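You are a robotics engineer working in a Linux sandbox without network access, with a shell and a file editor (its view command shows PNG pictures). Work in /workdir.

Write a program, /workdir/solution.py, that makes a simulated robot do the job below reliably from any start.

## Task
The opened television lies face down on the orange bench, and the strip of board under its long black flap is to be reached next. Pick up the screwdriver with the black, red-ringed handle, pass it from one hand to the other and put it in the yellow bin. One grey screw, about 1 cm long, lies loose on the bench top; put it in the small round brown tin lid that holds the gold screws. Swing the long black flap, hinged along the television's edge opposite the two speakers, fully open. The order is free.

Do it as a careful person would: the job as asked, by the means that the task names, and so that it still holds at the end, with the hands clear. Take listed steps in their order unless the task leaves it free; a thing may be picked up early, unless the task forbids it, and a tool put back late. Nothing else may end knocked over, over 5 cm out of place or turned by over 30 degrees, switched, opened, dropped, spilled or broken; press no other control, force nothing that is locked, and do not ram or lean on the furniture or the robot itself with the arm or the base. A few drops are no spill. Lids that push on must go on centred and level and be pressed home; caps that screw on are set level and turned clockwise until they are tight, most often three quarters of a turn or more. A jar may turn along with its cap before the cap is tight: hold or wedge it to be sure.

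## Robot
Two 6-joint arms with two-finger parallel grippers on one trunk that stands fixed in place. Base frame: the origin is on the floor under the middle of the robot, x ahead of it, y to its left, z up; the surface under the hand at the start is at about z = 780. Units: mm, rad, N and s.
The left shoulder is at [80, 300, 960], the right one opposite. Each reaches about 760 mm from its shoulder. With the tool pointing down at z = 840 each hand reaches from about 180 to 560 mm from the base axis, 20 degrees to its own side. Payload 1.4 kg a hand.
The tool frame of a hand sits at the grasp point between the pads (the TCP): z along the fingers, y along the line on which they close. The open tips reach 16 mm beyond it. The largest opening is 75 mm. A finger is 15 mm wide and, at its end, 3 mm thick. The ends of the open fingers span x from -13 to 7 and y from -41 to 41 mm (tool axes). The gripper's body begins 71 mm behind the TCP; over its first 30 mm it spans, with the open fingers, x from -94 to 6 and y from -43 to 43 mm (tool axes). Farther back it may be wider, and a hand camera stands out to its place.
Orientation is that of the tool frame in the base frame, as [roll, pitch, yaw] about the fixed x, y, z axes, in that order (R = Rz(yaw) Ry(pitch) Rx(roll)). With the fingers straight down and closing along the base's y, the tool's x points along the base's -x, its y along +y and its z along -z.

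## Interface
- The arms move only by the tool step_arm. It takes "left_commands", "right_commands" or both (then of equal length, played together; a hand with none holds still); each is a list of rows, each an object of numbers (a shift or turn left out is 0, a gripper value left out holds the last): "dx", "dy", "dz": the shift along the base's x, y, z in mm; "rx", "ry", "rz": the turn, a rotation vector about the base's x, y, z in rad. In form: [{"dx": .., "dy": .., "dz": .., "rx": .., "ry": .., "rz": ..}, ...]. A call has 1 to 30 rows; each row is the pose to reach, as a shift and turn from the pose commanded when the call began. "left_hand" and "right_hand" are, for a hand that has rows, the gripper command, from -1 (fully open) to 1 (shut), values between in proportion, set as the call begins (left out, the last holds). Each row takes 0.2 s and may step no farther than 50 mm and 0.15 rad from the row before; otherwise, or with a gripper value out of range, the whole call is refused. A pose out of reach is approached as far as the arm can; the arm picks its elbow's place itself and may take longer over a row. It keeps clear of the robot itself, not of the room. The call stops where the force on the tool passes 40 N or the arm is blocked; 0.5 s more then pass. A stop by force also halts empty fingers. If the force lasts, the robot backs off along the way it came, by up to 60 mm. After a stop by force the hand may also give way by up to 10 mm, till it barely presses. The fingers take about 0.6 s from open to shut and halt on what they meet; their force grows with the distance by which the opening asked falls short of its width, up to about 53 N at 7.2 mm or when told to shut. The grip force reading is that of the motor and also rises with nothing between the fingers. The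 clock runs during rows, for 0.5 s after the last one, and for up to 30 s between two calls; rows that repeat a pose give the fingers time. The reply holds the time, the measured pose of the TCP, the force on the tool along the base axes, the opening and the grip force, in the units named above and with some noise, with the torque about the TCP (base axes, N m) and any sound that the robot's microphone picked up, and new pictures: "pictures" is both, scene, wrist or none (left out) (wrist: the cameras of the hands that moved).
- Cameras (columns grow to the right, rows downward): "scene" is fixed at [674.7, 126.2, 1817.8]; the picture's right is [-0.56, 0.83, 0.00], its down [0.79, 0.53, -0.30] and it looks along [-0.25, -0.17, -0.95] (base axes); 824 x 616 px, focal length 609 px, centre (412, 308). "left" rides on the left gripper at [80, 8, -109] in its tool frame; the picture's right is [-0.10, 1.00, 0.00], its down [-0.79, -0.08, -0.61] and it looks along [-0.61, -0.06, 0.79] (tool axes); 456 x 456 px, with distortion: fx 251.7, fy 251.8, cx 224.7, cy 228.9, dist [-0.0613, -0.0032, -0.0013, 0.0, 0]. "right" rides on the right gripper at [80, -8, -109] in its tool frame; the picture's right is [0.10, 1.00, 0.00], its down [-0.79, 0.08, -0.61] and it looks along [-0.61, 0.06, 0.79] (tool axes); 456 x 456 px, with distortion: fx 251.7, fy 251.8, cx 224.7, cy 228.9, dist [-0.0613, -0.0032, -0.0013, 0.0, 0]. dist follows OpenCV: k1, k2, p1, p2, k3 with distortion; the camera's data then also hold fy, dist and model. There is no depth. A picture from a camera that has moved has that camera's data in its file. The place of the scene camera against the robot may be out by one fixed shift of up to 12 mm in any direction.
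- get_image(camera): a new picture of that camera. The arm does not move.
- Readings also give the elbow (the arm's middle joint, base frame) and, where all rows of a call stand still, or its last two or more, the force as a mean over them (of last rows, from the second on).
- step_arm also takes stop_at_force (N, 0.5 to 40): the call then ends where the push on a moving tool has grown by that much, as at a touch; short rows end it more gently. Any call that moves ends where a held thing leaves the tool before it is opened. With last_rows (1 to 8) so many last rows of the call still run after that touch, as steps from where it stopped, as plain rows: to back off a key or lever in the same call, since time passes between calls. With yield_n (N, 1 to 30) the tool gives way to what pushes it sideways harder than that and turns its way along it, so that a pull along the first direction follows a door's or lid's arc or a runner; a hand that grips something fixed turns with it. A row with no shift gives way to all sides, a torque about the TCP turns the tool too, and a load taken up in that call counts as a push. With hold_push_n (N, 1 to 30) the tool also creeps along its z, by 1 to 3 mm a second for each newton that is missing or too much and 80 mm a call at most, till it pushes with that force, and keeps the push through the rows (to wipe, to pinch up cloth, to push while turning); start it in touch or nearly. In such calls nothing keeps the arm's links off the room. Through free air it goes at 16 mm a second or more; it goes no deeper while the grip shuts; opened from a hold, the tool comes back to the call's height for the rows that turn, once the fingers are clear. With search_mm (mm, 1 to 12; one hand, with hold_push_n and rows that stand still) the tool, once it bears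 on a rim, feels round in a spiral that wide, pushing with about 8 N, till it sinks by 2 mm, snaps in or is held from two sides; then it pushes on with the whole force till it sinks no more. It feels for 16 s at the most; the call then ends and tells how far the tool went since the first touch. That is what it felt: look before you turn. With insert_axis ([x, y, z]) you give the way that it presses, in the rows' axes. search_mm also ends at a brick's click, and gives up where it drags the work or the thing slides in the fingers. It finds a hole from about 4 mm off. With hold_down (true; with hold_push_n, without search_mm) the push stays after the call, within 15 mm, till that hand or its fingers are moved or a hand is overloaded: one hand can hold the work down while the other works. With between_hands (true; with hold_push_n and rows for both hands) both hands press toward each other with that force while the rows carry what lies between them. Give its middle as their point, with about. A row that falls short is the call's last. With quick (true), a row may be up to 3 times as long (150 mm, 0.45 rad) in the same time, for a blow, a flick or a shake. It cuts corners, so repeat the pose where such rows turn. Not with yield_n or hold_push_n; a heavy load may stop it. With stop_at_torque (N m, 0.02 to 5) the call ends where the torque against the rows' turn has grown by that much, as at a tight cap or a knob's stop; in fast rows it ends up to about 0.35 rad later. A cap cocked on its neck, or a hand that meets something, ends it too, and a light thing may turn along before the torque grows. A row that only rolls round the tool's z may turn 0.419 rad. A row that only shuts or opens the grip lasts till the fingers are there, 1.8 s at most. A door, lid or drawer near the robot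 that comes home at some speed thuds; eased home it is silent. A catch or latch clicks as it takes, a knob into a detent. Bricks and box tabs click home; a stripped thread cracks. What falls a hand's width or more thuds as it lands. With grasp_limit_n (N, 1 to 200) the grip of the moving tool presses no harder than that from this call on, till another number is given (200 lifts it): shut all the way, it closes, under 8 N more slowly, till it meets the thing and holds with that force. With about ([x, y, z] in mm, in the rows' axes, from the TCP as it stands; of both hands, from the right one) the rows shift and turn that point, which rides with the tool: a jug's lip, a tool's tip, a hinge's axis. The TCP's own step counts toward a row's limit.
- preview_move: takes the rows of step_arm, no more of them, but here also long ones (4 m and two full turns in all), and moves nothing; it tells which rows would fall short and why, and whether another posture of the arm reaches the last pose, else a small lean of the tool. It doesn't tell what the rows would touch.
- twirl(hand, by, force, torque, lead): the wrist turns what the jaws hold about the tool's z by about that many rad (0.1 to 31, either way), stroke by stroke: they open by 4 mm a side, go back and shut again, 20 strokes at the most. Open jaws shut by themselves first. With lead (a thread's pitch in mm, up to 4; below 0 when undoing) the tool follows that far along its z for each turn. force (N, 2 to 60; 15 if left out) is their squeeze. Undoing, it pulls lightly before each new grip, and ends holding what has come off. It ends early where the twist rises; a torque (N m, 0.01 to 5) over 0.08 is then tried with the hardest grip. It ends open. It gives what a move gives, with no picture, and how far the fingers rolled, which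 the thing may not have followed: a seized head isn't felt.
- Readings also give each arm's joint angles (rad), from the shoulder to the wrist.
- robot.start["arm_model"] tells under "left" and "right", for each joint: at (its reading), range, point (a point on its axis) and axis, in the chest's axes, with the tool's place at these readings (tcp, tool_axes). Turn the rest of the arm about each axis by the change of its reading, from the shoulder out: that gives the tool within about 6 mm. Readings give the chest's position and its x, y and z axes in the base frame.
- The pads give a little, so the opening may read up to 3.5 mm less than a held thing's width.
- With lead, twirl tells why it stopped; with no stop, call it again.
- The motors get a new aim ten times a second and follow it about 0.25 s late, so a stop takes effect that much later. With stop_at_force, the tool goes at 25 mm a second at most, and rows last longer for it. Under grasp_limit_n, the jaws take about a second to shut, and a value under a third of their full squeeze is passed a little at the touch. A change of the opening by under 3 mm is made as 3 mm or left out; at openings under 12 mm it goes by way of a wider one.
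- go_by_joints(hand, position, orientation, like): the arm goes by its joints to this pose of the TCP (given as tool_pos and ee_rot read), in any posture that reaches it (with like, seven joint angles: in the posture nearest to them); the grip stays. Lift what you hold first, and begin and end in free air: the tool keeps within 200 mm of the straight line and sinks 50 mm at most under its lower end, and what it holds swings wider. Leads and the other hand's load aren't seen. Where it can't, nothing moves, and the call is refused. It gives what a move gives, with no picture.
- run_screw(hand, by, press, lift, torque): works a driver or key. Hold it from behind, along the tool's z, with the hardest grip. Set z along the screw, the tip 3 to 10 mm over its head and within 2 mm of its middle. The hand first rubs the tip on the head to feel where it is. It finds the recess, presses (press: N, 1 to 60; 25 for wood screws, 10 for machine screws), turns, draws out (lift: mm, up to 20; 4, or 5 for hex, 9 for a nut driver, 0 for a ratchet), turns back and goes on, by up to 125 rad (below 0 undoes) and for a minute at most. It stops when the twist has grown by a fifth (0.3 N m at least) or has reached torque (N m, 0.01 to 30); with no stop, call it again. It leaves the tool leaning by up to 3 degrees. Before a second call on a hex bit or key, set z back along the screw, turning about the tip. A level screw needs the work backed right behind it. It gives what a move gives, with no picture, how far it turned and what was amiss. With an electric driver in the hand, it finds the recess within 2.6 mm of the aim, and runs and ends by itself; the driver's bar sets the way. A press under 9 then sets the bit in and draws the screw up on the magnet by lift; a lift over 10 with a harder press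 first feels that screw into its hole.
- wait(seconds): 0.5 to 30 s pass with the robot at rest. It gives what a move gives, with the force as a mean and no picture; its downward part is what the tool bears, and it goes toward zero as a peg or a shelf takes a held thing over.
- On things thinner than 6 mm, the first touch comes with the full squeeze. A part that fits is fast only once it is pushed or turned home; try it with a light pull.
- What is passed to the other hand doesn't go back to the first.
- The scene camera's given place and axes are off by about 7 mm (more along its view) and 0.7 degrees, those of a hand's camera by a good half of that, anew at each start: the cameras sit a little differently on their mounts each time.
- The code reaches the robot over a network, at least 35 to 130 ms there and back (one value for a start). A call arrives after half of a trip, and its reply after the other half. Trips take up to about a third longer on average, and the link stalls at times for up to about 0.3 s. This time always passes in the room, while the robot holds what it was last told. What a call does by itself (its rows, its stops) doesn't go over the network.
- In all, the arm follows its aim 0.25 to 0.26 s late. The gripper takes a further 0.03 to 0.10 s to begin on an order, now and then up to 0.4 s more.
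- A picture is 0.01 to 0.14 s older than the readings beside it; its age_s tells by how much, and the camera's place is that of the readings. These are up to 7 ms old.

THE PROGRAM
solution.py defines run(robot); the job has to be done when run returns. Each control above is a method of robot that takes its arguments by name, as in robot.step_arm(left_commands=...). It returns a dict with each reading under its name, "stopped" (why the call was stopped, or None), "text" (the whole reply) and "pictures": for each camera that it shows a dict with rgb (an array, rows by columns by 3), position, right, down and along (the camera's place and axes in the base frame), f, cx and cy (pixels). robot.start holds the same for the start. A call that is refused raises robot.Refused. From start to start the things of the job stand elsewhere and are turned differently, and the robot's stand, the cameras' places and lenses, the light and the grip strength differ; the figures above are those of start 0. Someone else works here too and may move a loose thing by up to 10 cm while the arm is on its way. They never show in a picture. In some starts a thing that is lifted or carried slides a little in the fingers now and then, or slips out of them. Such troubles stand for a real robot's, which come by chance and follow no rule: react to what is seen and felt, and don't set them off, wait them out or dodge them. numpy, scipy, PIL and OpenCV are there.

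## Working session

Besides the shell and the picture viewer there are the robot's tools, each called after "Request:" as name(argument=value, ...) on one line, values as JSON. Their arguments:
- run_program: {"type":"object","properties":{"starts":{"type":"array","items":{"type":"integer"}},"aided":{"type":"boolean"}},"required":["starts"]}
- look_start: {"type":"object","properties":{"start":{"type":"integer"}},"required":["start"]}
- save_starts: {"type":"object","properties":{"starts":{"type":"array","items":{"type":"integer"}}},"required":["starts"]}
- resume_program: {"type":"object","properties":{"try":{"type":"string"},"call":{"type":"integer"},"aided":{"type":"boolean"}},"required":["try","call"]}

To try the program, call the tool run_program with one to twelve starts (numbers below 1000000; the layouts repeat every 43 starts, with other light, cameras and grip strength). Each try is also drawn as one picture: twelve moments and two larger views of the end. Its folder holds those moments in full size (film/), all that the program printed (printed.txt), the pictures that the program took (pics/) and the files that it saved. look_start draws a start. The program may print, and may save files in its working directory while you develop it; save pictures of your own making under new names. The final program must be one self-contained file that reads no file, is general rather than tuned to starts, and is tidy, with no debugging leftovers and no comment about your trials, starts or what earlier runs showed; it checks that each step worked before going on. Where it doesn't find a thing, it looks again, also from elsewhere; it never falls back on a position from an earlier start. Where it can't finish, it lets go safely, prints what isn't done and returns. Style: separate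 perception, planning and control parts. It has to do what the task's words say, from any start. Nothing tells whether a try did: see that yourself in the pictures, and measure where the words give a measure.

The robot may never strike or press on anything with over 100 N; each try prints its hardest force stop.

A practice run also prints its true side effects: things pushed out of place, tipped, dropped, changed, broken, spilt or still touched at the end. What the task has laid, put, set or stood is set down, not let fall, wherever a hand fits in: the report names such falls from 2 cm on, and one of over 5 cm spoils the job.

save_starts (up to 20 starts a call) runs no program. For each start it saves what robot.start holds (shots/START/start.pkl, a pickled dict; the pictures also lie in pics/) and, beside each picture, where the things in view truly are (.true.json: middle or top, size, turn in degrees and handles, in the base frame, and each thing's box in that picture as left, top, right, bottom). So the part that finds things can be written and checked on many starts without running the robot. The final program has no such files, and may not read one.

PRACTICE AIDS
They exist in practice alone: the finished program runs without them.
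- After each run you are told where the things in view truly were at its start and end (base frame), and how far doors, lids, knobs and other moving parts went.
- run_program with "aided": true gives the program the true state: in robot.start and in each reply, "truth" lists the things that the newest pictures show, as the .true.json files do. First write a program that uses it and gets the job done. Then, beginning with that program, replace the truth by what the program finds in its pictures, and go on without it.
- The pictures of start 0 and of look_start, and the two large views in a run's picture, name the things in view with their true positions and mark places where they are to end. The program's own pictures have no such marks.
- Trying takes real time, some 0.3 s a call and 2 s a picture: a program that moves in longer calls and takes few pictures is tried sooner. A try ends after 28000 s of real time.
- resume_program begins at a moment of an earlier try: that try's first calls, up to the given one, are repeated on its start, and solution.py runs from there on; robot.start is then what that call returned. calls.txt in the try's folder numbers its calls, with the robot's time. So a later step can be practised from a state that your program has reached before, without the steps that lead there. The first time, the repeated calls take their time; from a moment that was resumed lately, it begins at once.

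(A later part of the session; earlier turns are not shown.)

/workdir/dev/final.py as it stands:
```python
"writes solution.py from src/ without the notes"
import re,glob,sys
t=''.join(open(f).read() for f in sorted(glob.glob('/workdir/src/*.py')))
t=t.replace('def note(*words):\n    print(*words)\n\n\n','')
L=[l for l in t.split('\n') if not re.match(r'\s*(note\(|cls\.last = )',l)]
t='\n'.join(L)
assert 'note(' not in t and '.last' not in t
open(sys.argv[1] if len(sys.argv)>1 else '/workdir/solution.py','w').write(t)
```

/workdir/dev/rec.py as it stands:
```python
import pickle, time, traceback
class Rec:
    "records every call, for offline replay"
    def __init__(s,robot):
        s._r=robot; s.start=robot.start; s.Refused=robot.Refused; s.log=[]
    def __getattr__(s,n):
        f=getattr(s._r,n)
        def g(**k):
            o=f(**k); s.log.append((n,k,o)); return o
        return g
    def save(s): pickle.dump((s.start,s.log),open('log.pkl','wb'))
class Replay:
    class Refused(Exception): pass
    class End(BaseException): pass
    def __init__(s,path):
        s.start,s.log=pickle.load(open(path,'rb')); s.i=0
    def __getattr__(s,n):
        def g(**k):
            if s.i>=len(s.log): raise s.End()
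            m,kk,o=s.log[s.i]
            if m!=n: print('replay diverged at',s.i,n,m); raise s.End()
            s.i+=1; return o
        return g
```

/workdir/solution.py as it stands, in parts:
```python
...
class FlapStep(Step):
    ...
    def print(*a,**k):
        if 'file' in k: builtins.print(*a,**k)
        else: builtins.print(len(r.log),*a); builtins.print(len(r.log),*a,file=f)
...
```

```bash
cd /workdir && python3 dev/final.py && python3 -m py_compile solution.py && wc -l solution.py && awk 'length>100{print FILENAME": "FNR": "length}' solution.py; grep -n "note\|\.last\b\|pickle\|open(\|truth\|start[0-9]\|trial\|earlier run" solution.py; python3 -m pyflakes solution.py 2>&1 | head; grep -n "#" solution.py | grep -v "=====" | cut -c1-140
```

```text
2236 solution.py
762:        trials = [np.r_[guess.p[:2], guess.yaw * radius] for guess in guesses]
766:            peaks = sorted((climb(score, x, width) for x in trials), key=lambda peak: -peak[1])
767:            trials = [x for x, _ in peaks[:4]]
768:        best = pose(trials[0])
922:    def is_open(cls, view, pose):
2158:        if not Flap.is_open(self.hover(self.arm, flap.apply([15, 0, 0])), flap):
python3.13: No module named pyflakes
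22:# Geometry
28:SAFE_Z = BENCH_Z + 105                  # fingertips this high pass over everything
29:LADEN_Z = SAFE_Z + 30                   # the same with a screwdriver in the hand
31:TIP = np.array([0.0, 0.0, 16.0])        # middle of the fingers' ends, in the tool frame
189:# Sections of a finger from its end to its root: tool z, least and greatest tool x, thickness.
211:# Perception: cameras and the map
256:        self.free = np.ones(self.rgb.shape[:2], np.uint8)       # 0 where the own hand is seen
456:    BARE_FROM = -40             # the television, which can look like wood, lies left of this y
523:    OFFSET = np.array([0.7, 0.6, 0.7, 2.5, 2.5, 3.5]) * DEG      # fixed for a run
524:    PLAY = np.array([0.15, 0.2, 0.2, 0.2, 0.4, 0.2]) * DEG       # follows the last motion
525:    DRIFT = np.array([0.12, 0.15, 0.15, 0.2, 0.3, 0.2]) * DEG    # wanders as the joint travels
717:# Perception: the things
728:    clarity: float          # mean contrast along the outline, as far as that is in view
729:    seen: float             # share of the outline that is in view
895:    SIDE = -273                 # the y of the television's right side
949:    THINNEST = 13                       # of the parts of the handle that give a safe hold
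952:    RING_FACES = np.array([0, 0, 0, 1.06])      # red facing the tip, against red facing outward
1088:    bare: float             # share of the bench's own colours around it
1104:    SIZE = 2.1                  # scale of the spot that its head makes
1180:# Planning
1442:# Control
1466:    FRICTION = np.array([4, 13, 10, 7, 3, 5]) * 1e-3     # how far each joint trails its command
1467:    STILL = 0.0006                                       # joint changes below this are left out
1478:        self.drive = np.zeros(6)                         # the way each joint was last driven
1664:# The job
1672:    MOVED = 12.0                # a thing found this far from its known place has been moved
1823:    OVER_GOLD = 8               # this far over the lid's floor the fingers clear its screws
1829:        self.tried = []                 # the places of the specks that the hand went for
1830:        self.taken_at = None            # the tool pose in which it was last picked up
1896:        if self.failures:               # it may lie on its side by now, lower than it stood
1951:    BUTT, WAIST, NECK = 16, 44, 70      # places to hold it, from its butt
1952:    LYING = [10, 10, 3, 10, 3]          # how far its pose may be off (see Screwdriver.fit)
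1958:        self.held = None                # its pose in the frame of the tool that holds it
2136:    STATION = 50                        # along the hinge, clear of the ribbon cable
2139:    ENTRIES = (7.5, 6.0, 9.0, 7.5)      # heights over the television's back, one for each attempt
2144:        self.level = 0.0                # how much higher the television is than it was seen
```

```bash
cd /workdir && sed -i 's/\btrials\b/seeds/g' src/c_things.py && python3 dev/final.py && python3 - <<'E'
import ast,re
src=open('/workdir/solution.py').read(); T=ast.parse(src)
for f in ast.walk(T):
    if isinstance(f,ast.FunctionDef):
        st={n.id for n in ast.walk(f) if isinstance(n,ast.Name) and isinstance(n.ctx,ast.Store)}
        ld={n.id for n in ast.walk(f) if isinstance(n,ast.Name) and isinstance(n.ctx,ast.Load)}
        args={a.arg for a in f.args.args}-{'self','cls'}
        u=(st|args)-ld-{'_'}
        if u: print(f.name,f.lineno,u)
names=set()
for n in ast.walk(T):
    if isinstance(n,(ast.FunctionDef,ast.ClassDef)): names.add(n.name)
    if isinstance(n,ast.Name) and isinstance(n.ctx,ast.Store) and n.id.isupper(): names.add(n.id)
    if isinstance(n,ast.alias): names.add(n.asname or n.name)
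print([n for n in names if len(re.findall(r'\b'+re.escape(n)+r'\b',src))<2])
E
```

```text
likeness 740 {'view'}
guesses 743 {'view'}
resting_pose 1942 {'arm'}
['__matmul__']
```

Request:
run_program(starts=[112,113,114,115])

```text
start 112: the program ran to its end; ended at 319 s after 187 calls; force stops 1, the hardest at 40 N; side effects: none; picture: runs/029_start112/film.png
truly, at the start (base frame, mm): black cross-head screwdriver middle [387.0, 36.0, 807.0], turned -150.0 degrees; salvage bin middle [374.0, -426.0, 817.0], turned -9.0 degrees; spare screw middle [435.0, -108.0, 784.0], turned -148.0 degrees; tin lid middle [463.0, -282.0, 784.0], turned 120.0 degrees; source board cover middle [588.0, 261.0, 808.0], turned to -0.0 degrees (shut 0.0, open 130.0); backlight lead plug middle [405.0, 291.0, 808.0], turned 170.0 degrees; key lead plug middle [384.0, 289.0, 808.0], turned 169.0 degrees; tape over the leads middle [395.0, 320.0, 800.0], its own corners [[360.0, 304.0, 799.0], [434.0, 320.0, 799.0], [431.0, 336.0, 799.0], [356.0, 320.0, 799.0]], 100% lying open; speaker lead plug middle [346.0, 285.0, 808.0], turned 170.0 degrees; key lead middle [338.0, 296.0, 802.0]; board screw middle [456.0, 255.0, 805.0], turned -85.0 degrees; opened television middle [440.0, 253.0, 801.0], turned -85.0 degrees; television bezel middle [433.0, 252.0, 789.0], turned -85.0 degrees; left speaker lead middle [314.0, 312.0, 806.0]; board screw middle [337.0, 238.0, 804.0], turned -85.0 degrees; spare screw middle [454.0, -275.0, 786.0], turned -105.0 degrees
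truly, at the end (base frame, mm): black cross-head screwdriver middle [376.0, -427.0, 790.0], turned 78.0 degrees; salvage bin middle [374.0, -426.0, 817.0], turned -9.0 degrees; tin lid middle [463.0, -282.0, 784.0], turned 120.0 degrees; source board cover middle [625.0, 265.0, 813.0], turned to 130.0 degrees (shut 0.0, open 130.0); left speaker middle [284.0, 357.0, 813.0], turned -85.0 degrees; backlight lead middle [366.0, 420.0, 801.0]; tape on the backlight lead middle [377.0, 453.0, 799.0], its own corners [[345.0, 434.0, 799.0], [414.0, 455.0, 799.0], [409.0, 472.0, 799.0], [340.0, 451.0, 799.0]], 100% lying open; left speaker lead middle [320.0, 315.0, 806.0]; key lead middle [344.0, 300.0, 802.0]; tape over the leads middle [402.0, 323.0, 800.0], its own corners [[366.0, 307.0, 799.0], [441.0, 322.0, 799.0], [437.0, 339.0, 799.0], [363.0, 323.0, 799.0]], 100% lying open; key lead plug middle [390.0, 291.0, 808.0], turned 163.0 degrees; tape on the bracket middle [306.0, 246.0, 801.0], its own corners [[293.0, 285.0, 801.0], [300.0, 205.0, 801.0], [318.0, 206.0, 801.0], [311.0, 286.0, 801.0]], 100% lying open; key and sensor board middle [274.0, 240.0, 795.0], turned -85.0 degrees; right speaker lead middle [332.0, 235.0, 803.0]; television bezel middle [439.0, 255.0, 789.0], turned -85.0 degrees; opened television middle [446.0, 255.0, 801.0], turned -85.0 degrees
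truly, parts that move: source board cover turns from 0 (shut) to 130 (open) degrees: -0 at the start, -0 to 130 on the way, 130 at the end
Halted: stopped in row 2 (left hand): the force on the tool passed its limit at 40 N (the readings are from after the stop); the commanded pose is now the measured one
Done.

start 113: the program ran to its end; ended at 327 s after 191 calls; force stops 0; side effects: none; picture: runs/029_start113/film.png
truly, at the start (base frame, mm): black cross-head screwdriver middle [487.0, 36.0, 807.0], turned -150.0 degrees; salvage bin middle [560.0, -352.0, 817.0], turned 24.0 degrees; spare screw middle [493.0, -90.0, 784.0], turned 169.0 degrees; tin lid middle [493.0, -181.0, 784.0], turned -11.0 degrees; source board cover middle [688.0, 261.0, 808.0], turned to -0.0 degrees (shut 0.0, open 130.0); left speaker lead middle [414.0, 312.0, 806.0]; speaker lead plug middle [446.0, 285.0, 808.0], turned 170.0 degrees; key lead middle [438.0, 296.0, 802.0]; left speaker middle [377.0, 354.0, 813.0], turned -85.0 degrees; tape on the bracket middle [400.0, 242.0, 801.0], its own corners [[388.0, 281.0, 801.0], [395.0, 201.0, 801.0], [413.0, 203.0, 801.0], [405.0, 283.0, 801.0]], 100% lying open; right speaker lead middle [427.0, 232.0, 803.0]; key lead plug middle [484.0, 289.0, 808.0], turned 169.0 degrees; key and sensor board middle [369.0, 236.0, 795.0], turned -85.0 degrees; tape over the leads middle [495.0, 320.0, 800.0], its own corners [[460.0, 304.0, 799.0], [534.0, 320.0, 799.0], [531.0, 336.0, 799.0], [456.0, 320.0, 799.0]], 100% lying open; backlight lead plug middle [505.0, 291.0, 808.0], turned 170.0 degrees; backlight lead middle [459.0, 417.0, 801.0]
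truly, at the end (base frame, mm): black cross-head screwdriver middle [557.0, -343.0, 790.0], turned 111.0 degrees; salvage bin middle [559.0, -353.0, 817.0], turned 24.0 degrees; tin lid middle [493.0, -181.0, 784.0], turned -12.0 degrees; source board cover middle [724.0, 265.0, 813.0], turned to 130.0 degrees (shut 0.0, open 130.0); left speaker middle [383.0, 357.0, 813.0], turned -85.0 degrees; backlight lead middle [465.0, 419.0, 801.0]; tape on the backlight lead middle [476.0, 453.0, 799.0], its own corners [[444.0, 434.0, 799.0], [513.0, 455.0, 799.0], [508.0, 471.0, 799.0], [439.0, 450.0, 799.0]], 100% lying open; left speaker lead middle [419.0, 315.0, 806.0]; key lead middle [443.0, 299.0, 802.0]; key and sensor board middle [374.0, 239.0, 795.0], turned -85.0 degrees; tape on the bracket middle [405.0, 245.0, 801.0], its own corners [[393.0, 284.0, 801.0], [400.0, 204.0, 801.0], [418.0, 206.0, 801.0], [411.0, 286.0, 801.0]], 100% lying open; tape over the leads middle [501.0, 323.0, 800.0], its own corners [[465.0, 306.0, 799.0], [540.0, 322.0, 799.0], [537.0, 339.0, 799.0], [462.0, 323.0, 799.0]], 100% lying open; key lead plug middle [489.0, 291.0, 808.0], turned 169.0 degrees; right speaker lead middle [432.0, 235.0, 803.0]; television bezel middle [538.0, 254.0, 789.0], turned -85.0 degrees; opened television middle [545.0, 255.0, 801.0], turned -85.0 degrees
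truly, parts that move: source board cover turns from 0 (shut) to 130 (open) degrees: -0 at the start, -0 to 130 on the way, 130 at the end
Done.

start 114: the program ran to its end; ended at 336 s after 187 calls; force stops 0; side effects: none; picture: runs/029_start114/film.png
truly, at the start (base frame, mm): black cross-head screwdriver middle [437.0, 36.0, 807.0], turned -150.0 degrees; salvage bin middle [450.0, -320.0, 817.0], turned 0.0 degrees; spare screw middle [411.0, -117.0, 784.0], turned -46.0 degrees; tin lid middle [561.0, -282.0, 784.0], turned -74.0 degrees; source board cover middle [638.0, 261.0, 808.0], turned to -0.0 degrees (shut 0.0, open 130.0); speaker lead plug middle [396.0, 285.0, 808.0], turned 170.0 degrees; key lead middle [388.0, 296.0, 802.0]; key lead plug middle [434.0, 289.0, 808.0], turned 169.0 degrees; left speaker lead middle [364.0, 312.0, 806.0]; backlight lead plug middle [455.0, 291.0, 808.0], turned 170.0 degrees; board screw middle [387.0, 238.0, 804.0], turned -85.0 degrees; tape over the leads middle [445.0, 320.0, 800.0], its own corners [[410.0, 304.0, 799.0], [484.0, 320.0, 799.0], [481.0, 336.0, 799.0], [406.0, 320.0, 799.0]], 100% lying open; right speaker lead middle [377.0, 232.0, 803.0]; tape on the bracket middle [350.0, 242.0, 801.0], its own corners [[338.0, 281.0, 801.0], [345.0, 201.0, 801.0], [363.0, 203.0, 801.0], [355.0, 283.0, 801.0]], 100% lying open; left speaker middle [327.0, 354.0, 813.0], turned -85.0 degrees; television bezel middle [483.0, 252.0, 789.0], turned -85.0 degrees
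truly, at the end (base frame, mm): black cross-head screwdriver middle [448.0, -317.0, 790.0], turned 86.0 degrees; salvage bin middle [449.0, -320.0, 817.0], turned 0.0 degrees; tin lid middle [561.0, -282.0, 784.0], turned -74.0 degrees; source board cover middle [670.0, 265.0, 813.0], turned to 130.0 degrees (shut 0.0, open 130.0); left speaker middle [329.0, 355.0, 813.0], turned -85.0 degrees; backlight lead middle [411.0, 417.0, 801.0]; tape on the backlight lead middle [421.0, 451.0, 799.0], its own corners [[390.0, 432.0, 799.0], [458.0, 453.0, 799.0], [453.0, 470.0, 799.0], [385.0, 448.0, 799.0]], 100% lying open; left speaker lead middle [365.0, 313.0, 806.0]; key lead middle [389.0, 297.0, 802.0]; tape over the leads middle [447.0, 321.0, 800.0], its own corners [[411.0, 304.0, 799.0], [486.0, 320.0, 799.0], [483.0, 337.0, 799.0], [408.0, 321.0, 799.0]], 100% lying open; key lead plug middle [436.0, 289.0, 808.0], turned 169.0 degrees; tape on the bracket middle [352.0, 243.0, 801.0], its own corners [[339.0, 282.0, 801.0], [346.0, 202.0, 801.0], [364.0, 204.0, 801.0], [357.0, 284.0, 801.0]], 100% lying open; key and sensor board middle [320.0, 237.0, 795.0], turned -85.0 degrees; right speaker lead middle [378.0, 233.0, 803.0]; television bezel middle [484.0, 253.0, 789.0], turned -85.0 degrees; opened television middle [492.0, 254.0, 801.0], turned -85.0 degrees
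truly, parts that move: source board cover turns from 0 (shut) to 130 (open) degrees: -0 at the start, -0 to 130 on the way, 130 at the end
Done.

start 115: the program ran to its end; ended at 311 s after 184 calls; force stops 0; side effects: none; picture: runs/029_start115/film.png
truly, at the start (base frame, mm): black cross-head screwdriver middle [437.0, 36.0, 807.0], turned -150.0 degrees; salvage bin middle [490.0, -388.0, 817.0], turned 84.0 degrees; spare screw middle [393.0, -140.0, 784.0], turned -30.0 degrees; tin lid middle [469.0, -245.0, 784.0], turned 156.0 degrees; source board cover middle [638.0, 261.0, 808.0], turned to -0.0 degrees (shut 0.0, open 130.0); speaker lead plug middle [396.0, 285.0, 808.0], turned 170.0 degrees; key lead middle [388.0, 296.0, 802.0]; key lead plug middle [434.0, 289.0, 808.0], turned 169.0 degrees; left speaker lead middle [364.0, 312.0, 806.0]; backlight lead plug middle [455.0, 291.0, 808.0], turned 170.0 degrees; tape over the leads middle [445.0, 320.0, 800.0], its own corners [[410.0, 304.0, 799.0], [484.0, 320.0, 799.0], [481.0, 336.0, 799.0], [406.0, 320.0, 799.0]], 100% lying open; board screw middle [387.0, 238.0, 804.0], turned -85.0 degrees; right speaker lead middle [377.0, 232.0, 803.0]; tape on the bracket middle [350.0, 242.0, 801.0], its own corners [[338.0, 281.0, 801.0], [345.0, 201.0, 801.0], [363.0, 203.0, 801.0], [355.0, 283.0, 801.0]], 100% lying open; left speaker middle [327.0, 354.0, 813.0], turned -85.0 degrees; spare screw middle [458.0, -244.0, 786.0], turned -70.0 degrees
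truly, at the end (base frame, mm): black cross-head screwdriver middle [497.0, -390.0, 790.0], turned 172.0 degrees; salvage bin middle [490.0, -388.0, 817.0], turned 84.0 degrees; spare screw middle [468.0, -247.0, 788.0], turned -61.0 degrees; tin lid middle [469.0, -245.0, 784.0], turned 156.0 degrees; source board cover middle [671.0, 265.0, 813.0], turned to 130.0 degrees (shut 0.0, open 130.0); left speaker middle [330.0, 355.0, 813.0], turned -85.0 degrees; backlight lead middle [412.0, 418.0, 801.0]; tape on the backlight lead middle [423.0, 451.0, 799.0], its own corners [[391.0, 433.0, 799.0], [460.0, 454.0, 799.0], [455.0, 470.0, 799.0], [386.0, 449.0, 799.0]], 100% lying open; left speaker lead middle [366.0, 313.0, 806.0]; key lead middle [390.0, 298.0, 802.0]; speaker lead plug middle [399.0, 286.0, 808.0], turned 171.0 degrees; tape over the leads middle [448.0, 322.0, 800.0], its own corners [[413.0, 305.0, 799.0], [487.0, 321.0, 799.0], [484.0, 337.0, 799.0], [409.0, 321.0, 799.0]], 100% lying open; key lead plug middle [437.0, 290.0, 808.0], turned 170.0 degrees; tape on the bracket middle [353.0, 244.0, 801.0], its own corners [[340.0, 283.0, 801.0], [347.0, 203.0, 801.0], [365.0, 204.0, 801.0], [358.0, 284.0, 801.0]], 100% lying open; key and sensor board middle [321.0, 238.0, 794.0], turned -85.0 degrees; backlight lead plug middle [458.0, 292.0, 808.0], turned 171.0 degrees
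truly, parts that move: source board cover turns from 0 (shut) to 130 (open) degrees: -0 at the start, -0 to 130 on the way, 130 at the end
Done.
```

```bash
cd /workdir && ls runs/029_start112 runs/029_start112/film; ls runs/029_start112/pics | tr '\n' ' '; sed -n 55,85p runs/029_start112/calls.txt | cut -c1-200; cat dev/crop.py
```

```text
runs/029_start112:
calls.txt
film
film.png
pics
printed.txt
solution.py

runs/029_start112/film:
00_0s.png
01_26s.png
02_45s.png
03_68s.png
04_95s.png
05_115s.png
06_128s.png
07_164s.png
08_202s.png
09_238s.png
10_265s.png
11_319s.png
000_left.json 000_left.png 000_right.json 000_right.png 000_scene.json 000_scene.png 006_scene.json 006_scene.png 008_left.json 008_left.png 011_left.json 011_left.png 013_left.json 013_left.png 016_left.json 016_left.png 021_right.json 021_right.png 023_right.json 023_right.png 026_right.json 026_right.png 028_right.json 028_right.png 031_scene.json 031_scene.png 034_right.json 034_right.png 036_right.json 036_right.png 039_right.json 039_right.png 041_right.json 041_right.png 044_right.json 044_right.png 046_right.json 046_right.png 049_right.json 049_right.png 051_right.json 051_right.png 052_scene.json 052_scene.png 056_scene.json 056_scene.png 058_right.json 058_right.png 061_right.json 061_right.png 075_scene.json 075_scene.png 077_scene.json 077_scene.png 078_right.json 078_right.png 080_right.json 080_right.png 090_right.json 090_right.png 093_scene.json 093_scene.png 095_left.json 095_left.png 099_left.json 099_left.png 101_left.json 101_left.png 110_left.json 110_left.png 114_left.json 114_left.png 119_right.json 119_right.png 121_right.json 121_right.png 123_right.json 123_right.png 130_right.json 130_right.png 131_scene.json 131_scene.png 135_right.json 135_right.png 136_right.json 136_right.png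 138_scene.json 138_scene.png 153_right.json 153_right.png 156_scene.json 156_scene.png 158_left.json 158_left.png 160_left.json 160_left.png 165_left.json 165_left.png 176_left.json 176_left.png 181_left.json 181_left.png 216_left.json 216_left.png 55 111.0 s step_arm
56 112.1 s step_arm
57 113.1 s step_arm
58 114.7 s step_arm
59 116.5 s step_arm
60 116.6 s get_image
61 121.5 s step_arm
62 121.6 s get_image
63 122.2 s get_image
64 124.4 s step_arm
65 124.5 s get_image
66 127.2 s step_arm
67 128.3 s step_arm
68 129.3 s step_arm
69 130.4 s step_arm
70 131.4 s step_arm
71 133.0 s step_arm
72 135.3 s step_arm
73 135.4 s get_image
74 138.4 s step_arm
75 142.1 s step_arm
76 142.2 s get_image
77 148.6 s step_arm
78 148.7 s get_image
79 152.6 s step_arm
80 156.3 s step_arm
81 156.4 s get_image
82 160.1 s step_arm
83 160.2 s get_image
84 163.5 s step_arm
85 164.5 s step_arm
import sys,glob,cv2,numpy as np
# crop.py run cam first last cols [x0 y0 w h scale]
run,cam,a,b,cols=sys.argv[1:6]; a,b,cols=int(a),int(b),int(cols)
x0,y0,w,h,k=map(float,sys.argv[6:11]) if len(sys.argv)>6 else (0,0,456,456,.7)
x0,y0,w,h=map(int,(x0,y0,w,h))
F=[f for f in sorted(glob.glob(f'/workdir/runs/{run}/pics/*_{cam}.png')) if a<=int(f.split('/')[-1][:3])<=b]
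I=[]
for f in F:
    im=cv2.resize(cv2.imread(f)[y0:y0+h,x0:x0+w],None,fx=k,fy=k,interpolation=cv2.INTER_CUBIC if k>1 else cv2.INTER_AREA)
    cv2.putText(im,f.split('/')[-1][:-4],(3,14),0,.5,(255,255,255)); I.append(im)
cols=min(cols,len(I))
while len(I)%cols: I.append(I[0]*0)
cv2.imwrite('/workdir/v/m.png',np.vstack([np.hstack(I[i:i+cols]) for i in range(0,len(I),cols)])); print(len(F))
```

```bash
cd /workdir && cat > dev/check.py <<'E'
"check.py NNN: for each try, the lid before and after the release, and the bin at the end"
import sys,glob,cv2,numpy as np,os
T=[]
for d in sorted(glob.glob(f'/workdir/runs/{sys.argv[1]}_start*'),key=lambda d:int(d.split('start')[-1])):
    if len(sys.argv)>2 and d.split('start')[-1] not in sys.argv[2:]: continue
    P=sorted((int(os.path.basename(f)[:3]),os.path.basename(f)[4:-4],f) for f in glob.glob(d+'/pics/*.png'))
    L=min(n for n,c,f in P if c=='left' and n>40)
    R=[f for n,c,f in P if c=='right' and n<L]; E=[f for n,c,f in P if c=='right'][-1]
    a=cv2.resize(cv2.imread(R[-3])[120:300,140:320],(270,270),interpolation=cv2.INTER_CUBIC)
    b=cv2.resize(cv2.imread(R[-1])[110:245,160:295],(270,270),interpolation=cv2.INTER_CUBIC)
    c=cv2.resize(cv2.imread(E),(270,270),interpolation=cv2.INTER_AREA)
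    t=np.hstack([a,b,c]); cv2.putText(t,d.split('/')[-1],(3,16),0,.55,(255,255,255),2); T.append(t)
while len(T)%2: T.append(T[0]*0)
cv2.imwrite('/workdir/v/m.png',np.vstack([np.hstack(T[i:i+2]) for i in range(0,len(T),2)]))
E
python3 dev/check.py 029
```

```text
(no output)
```

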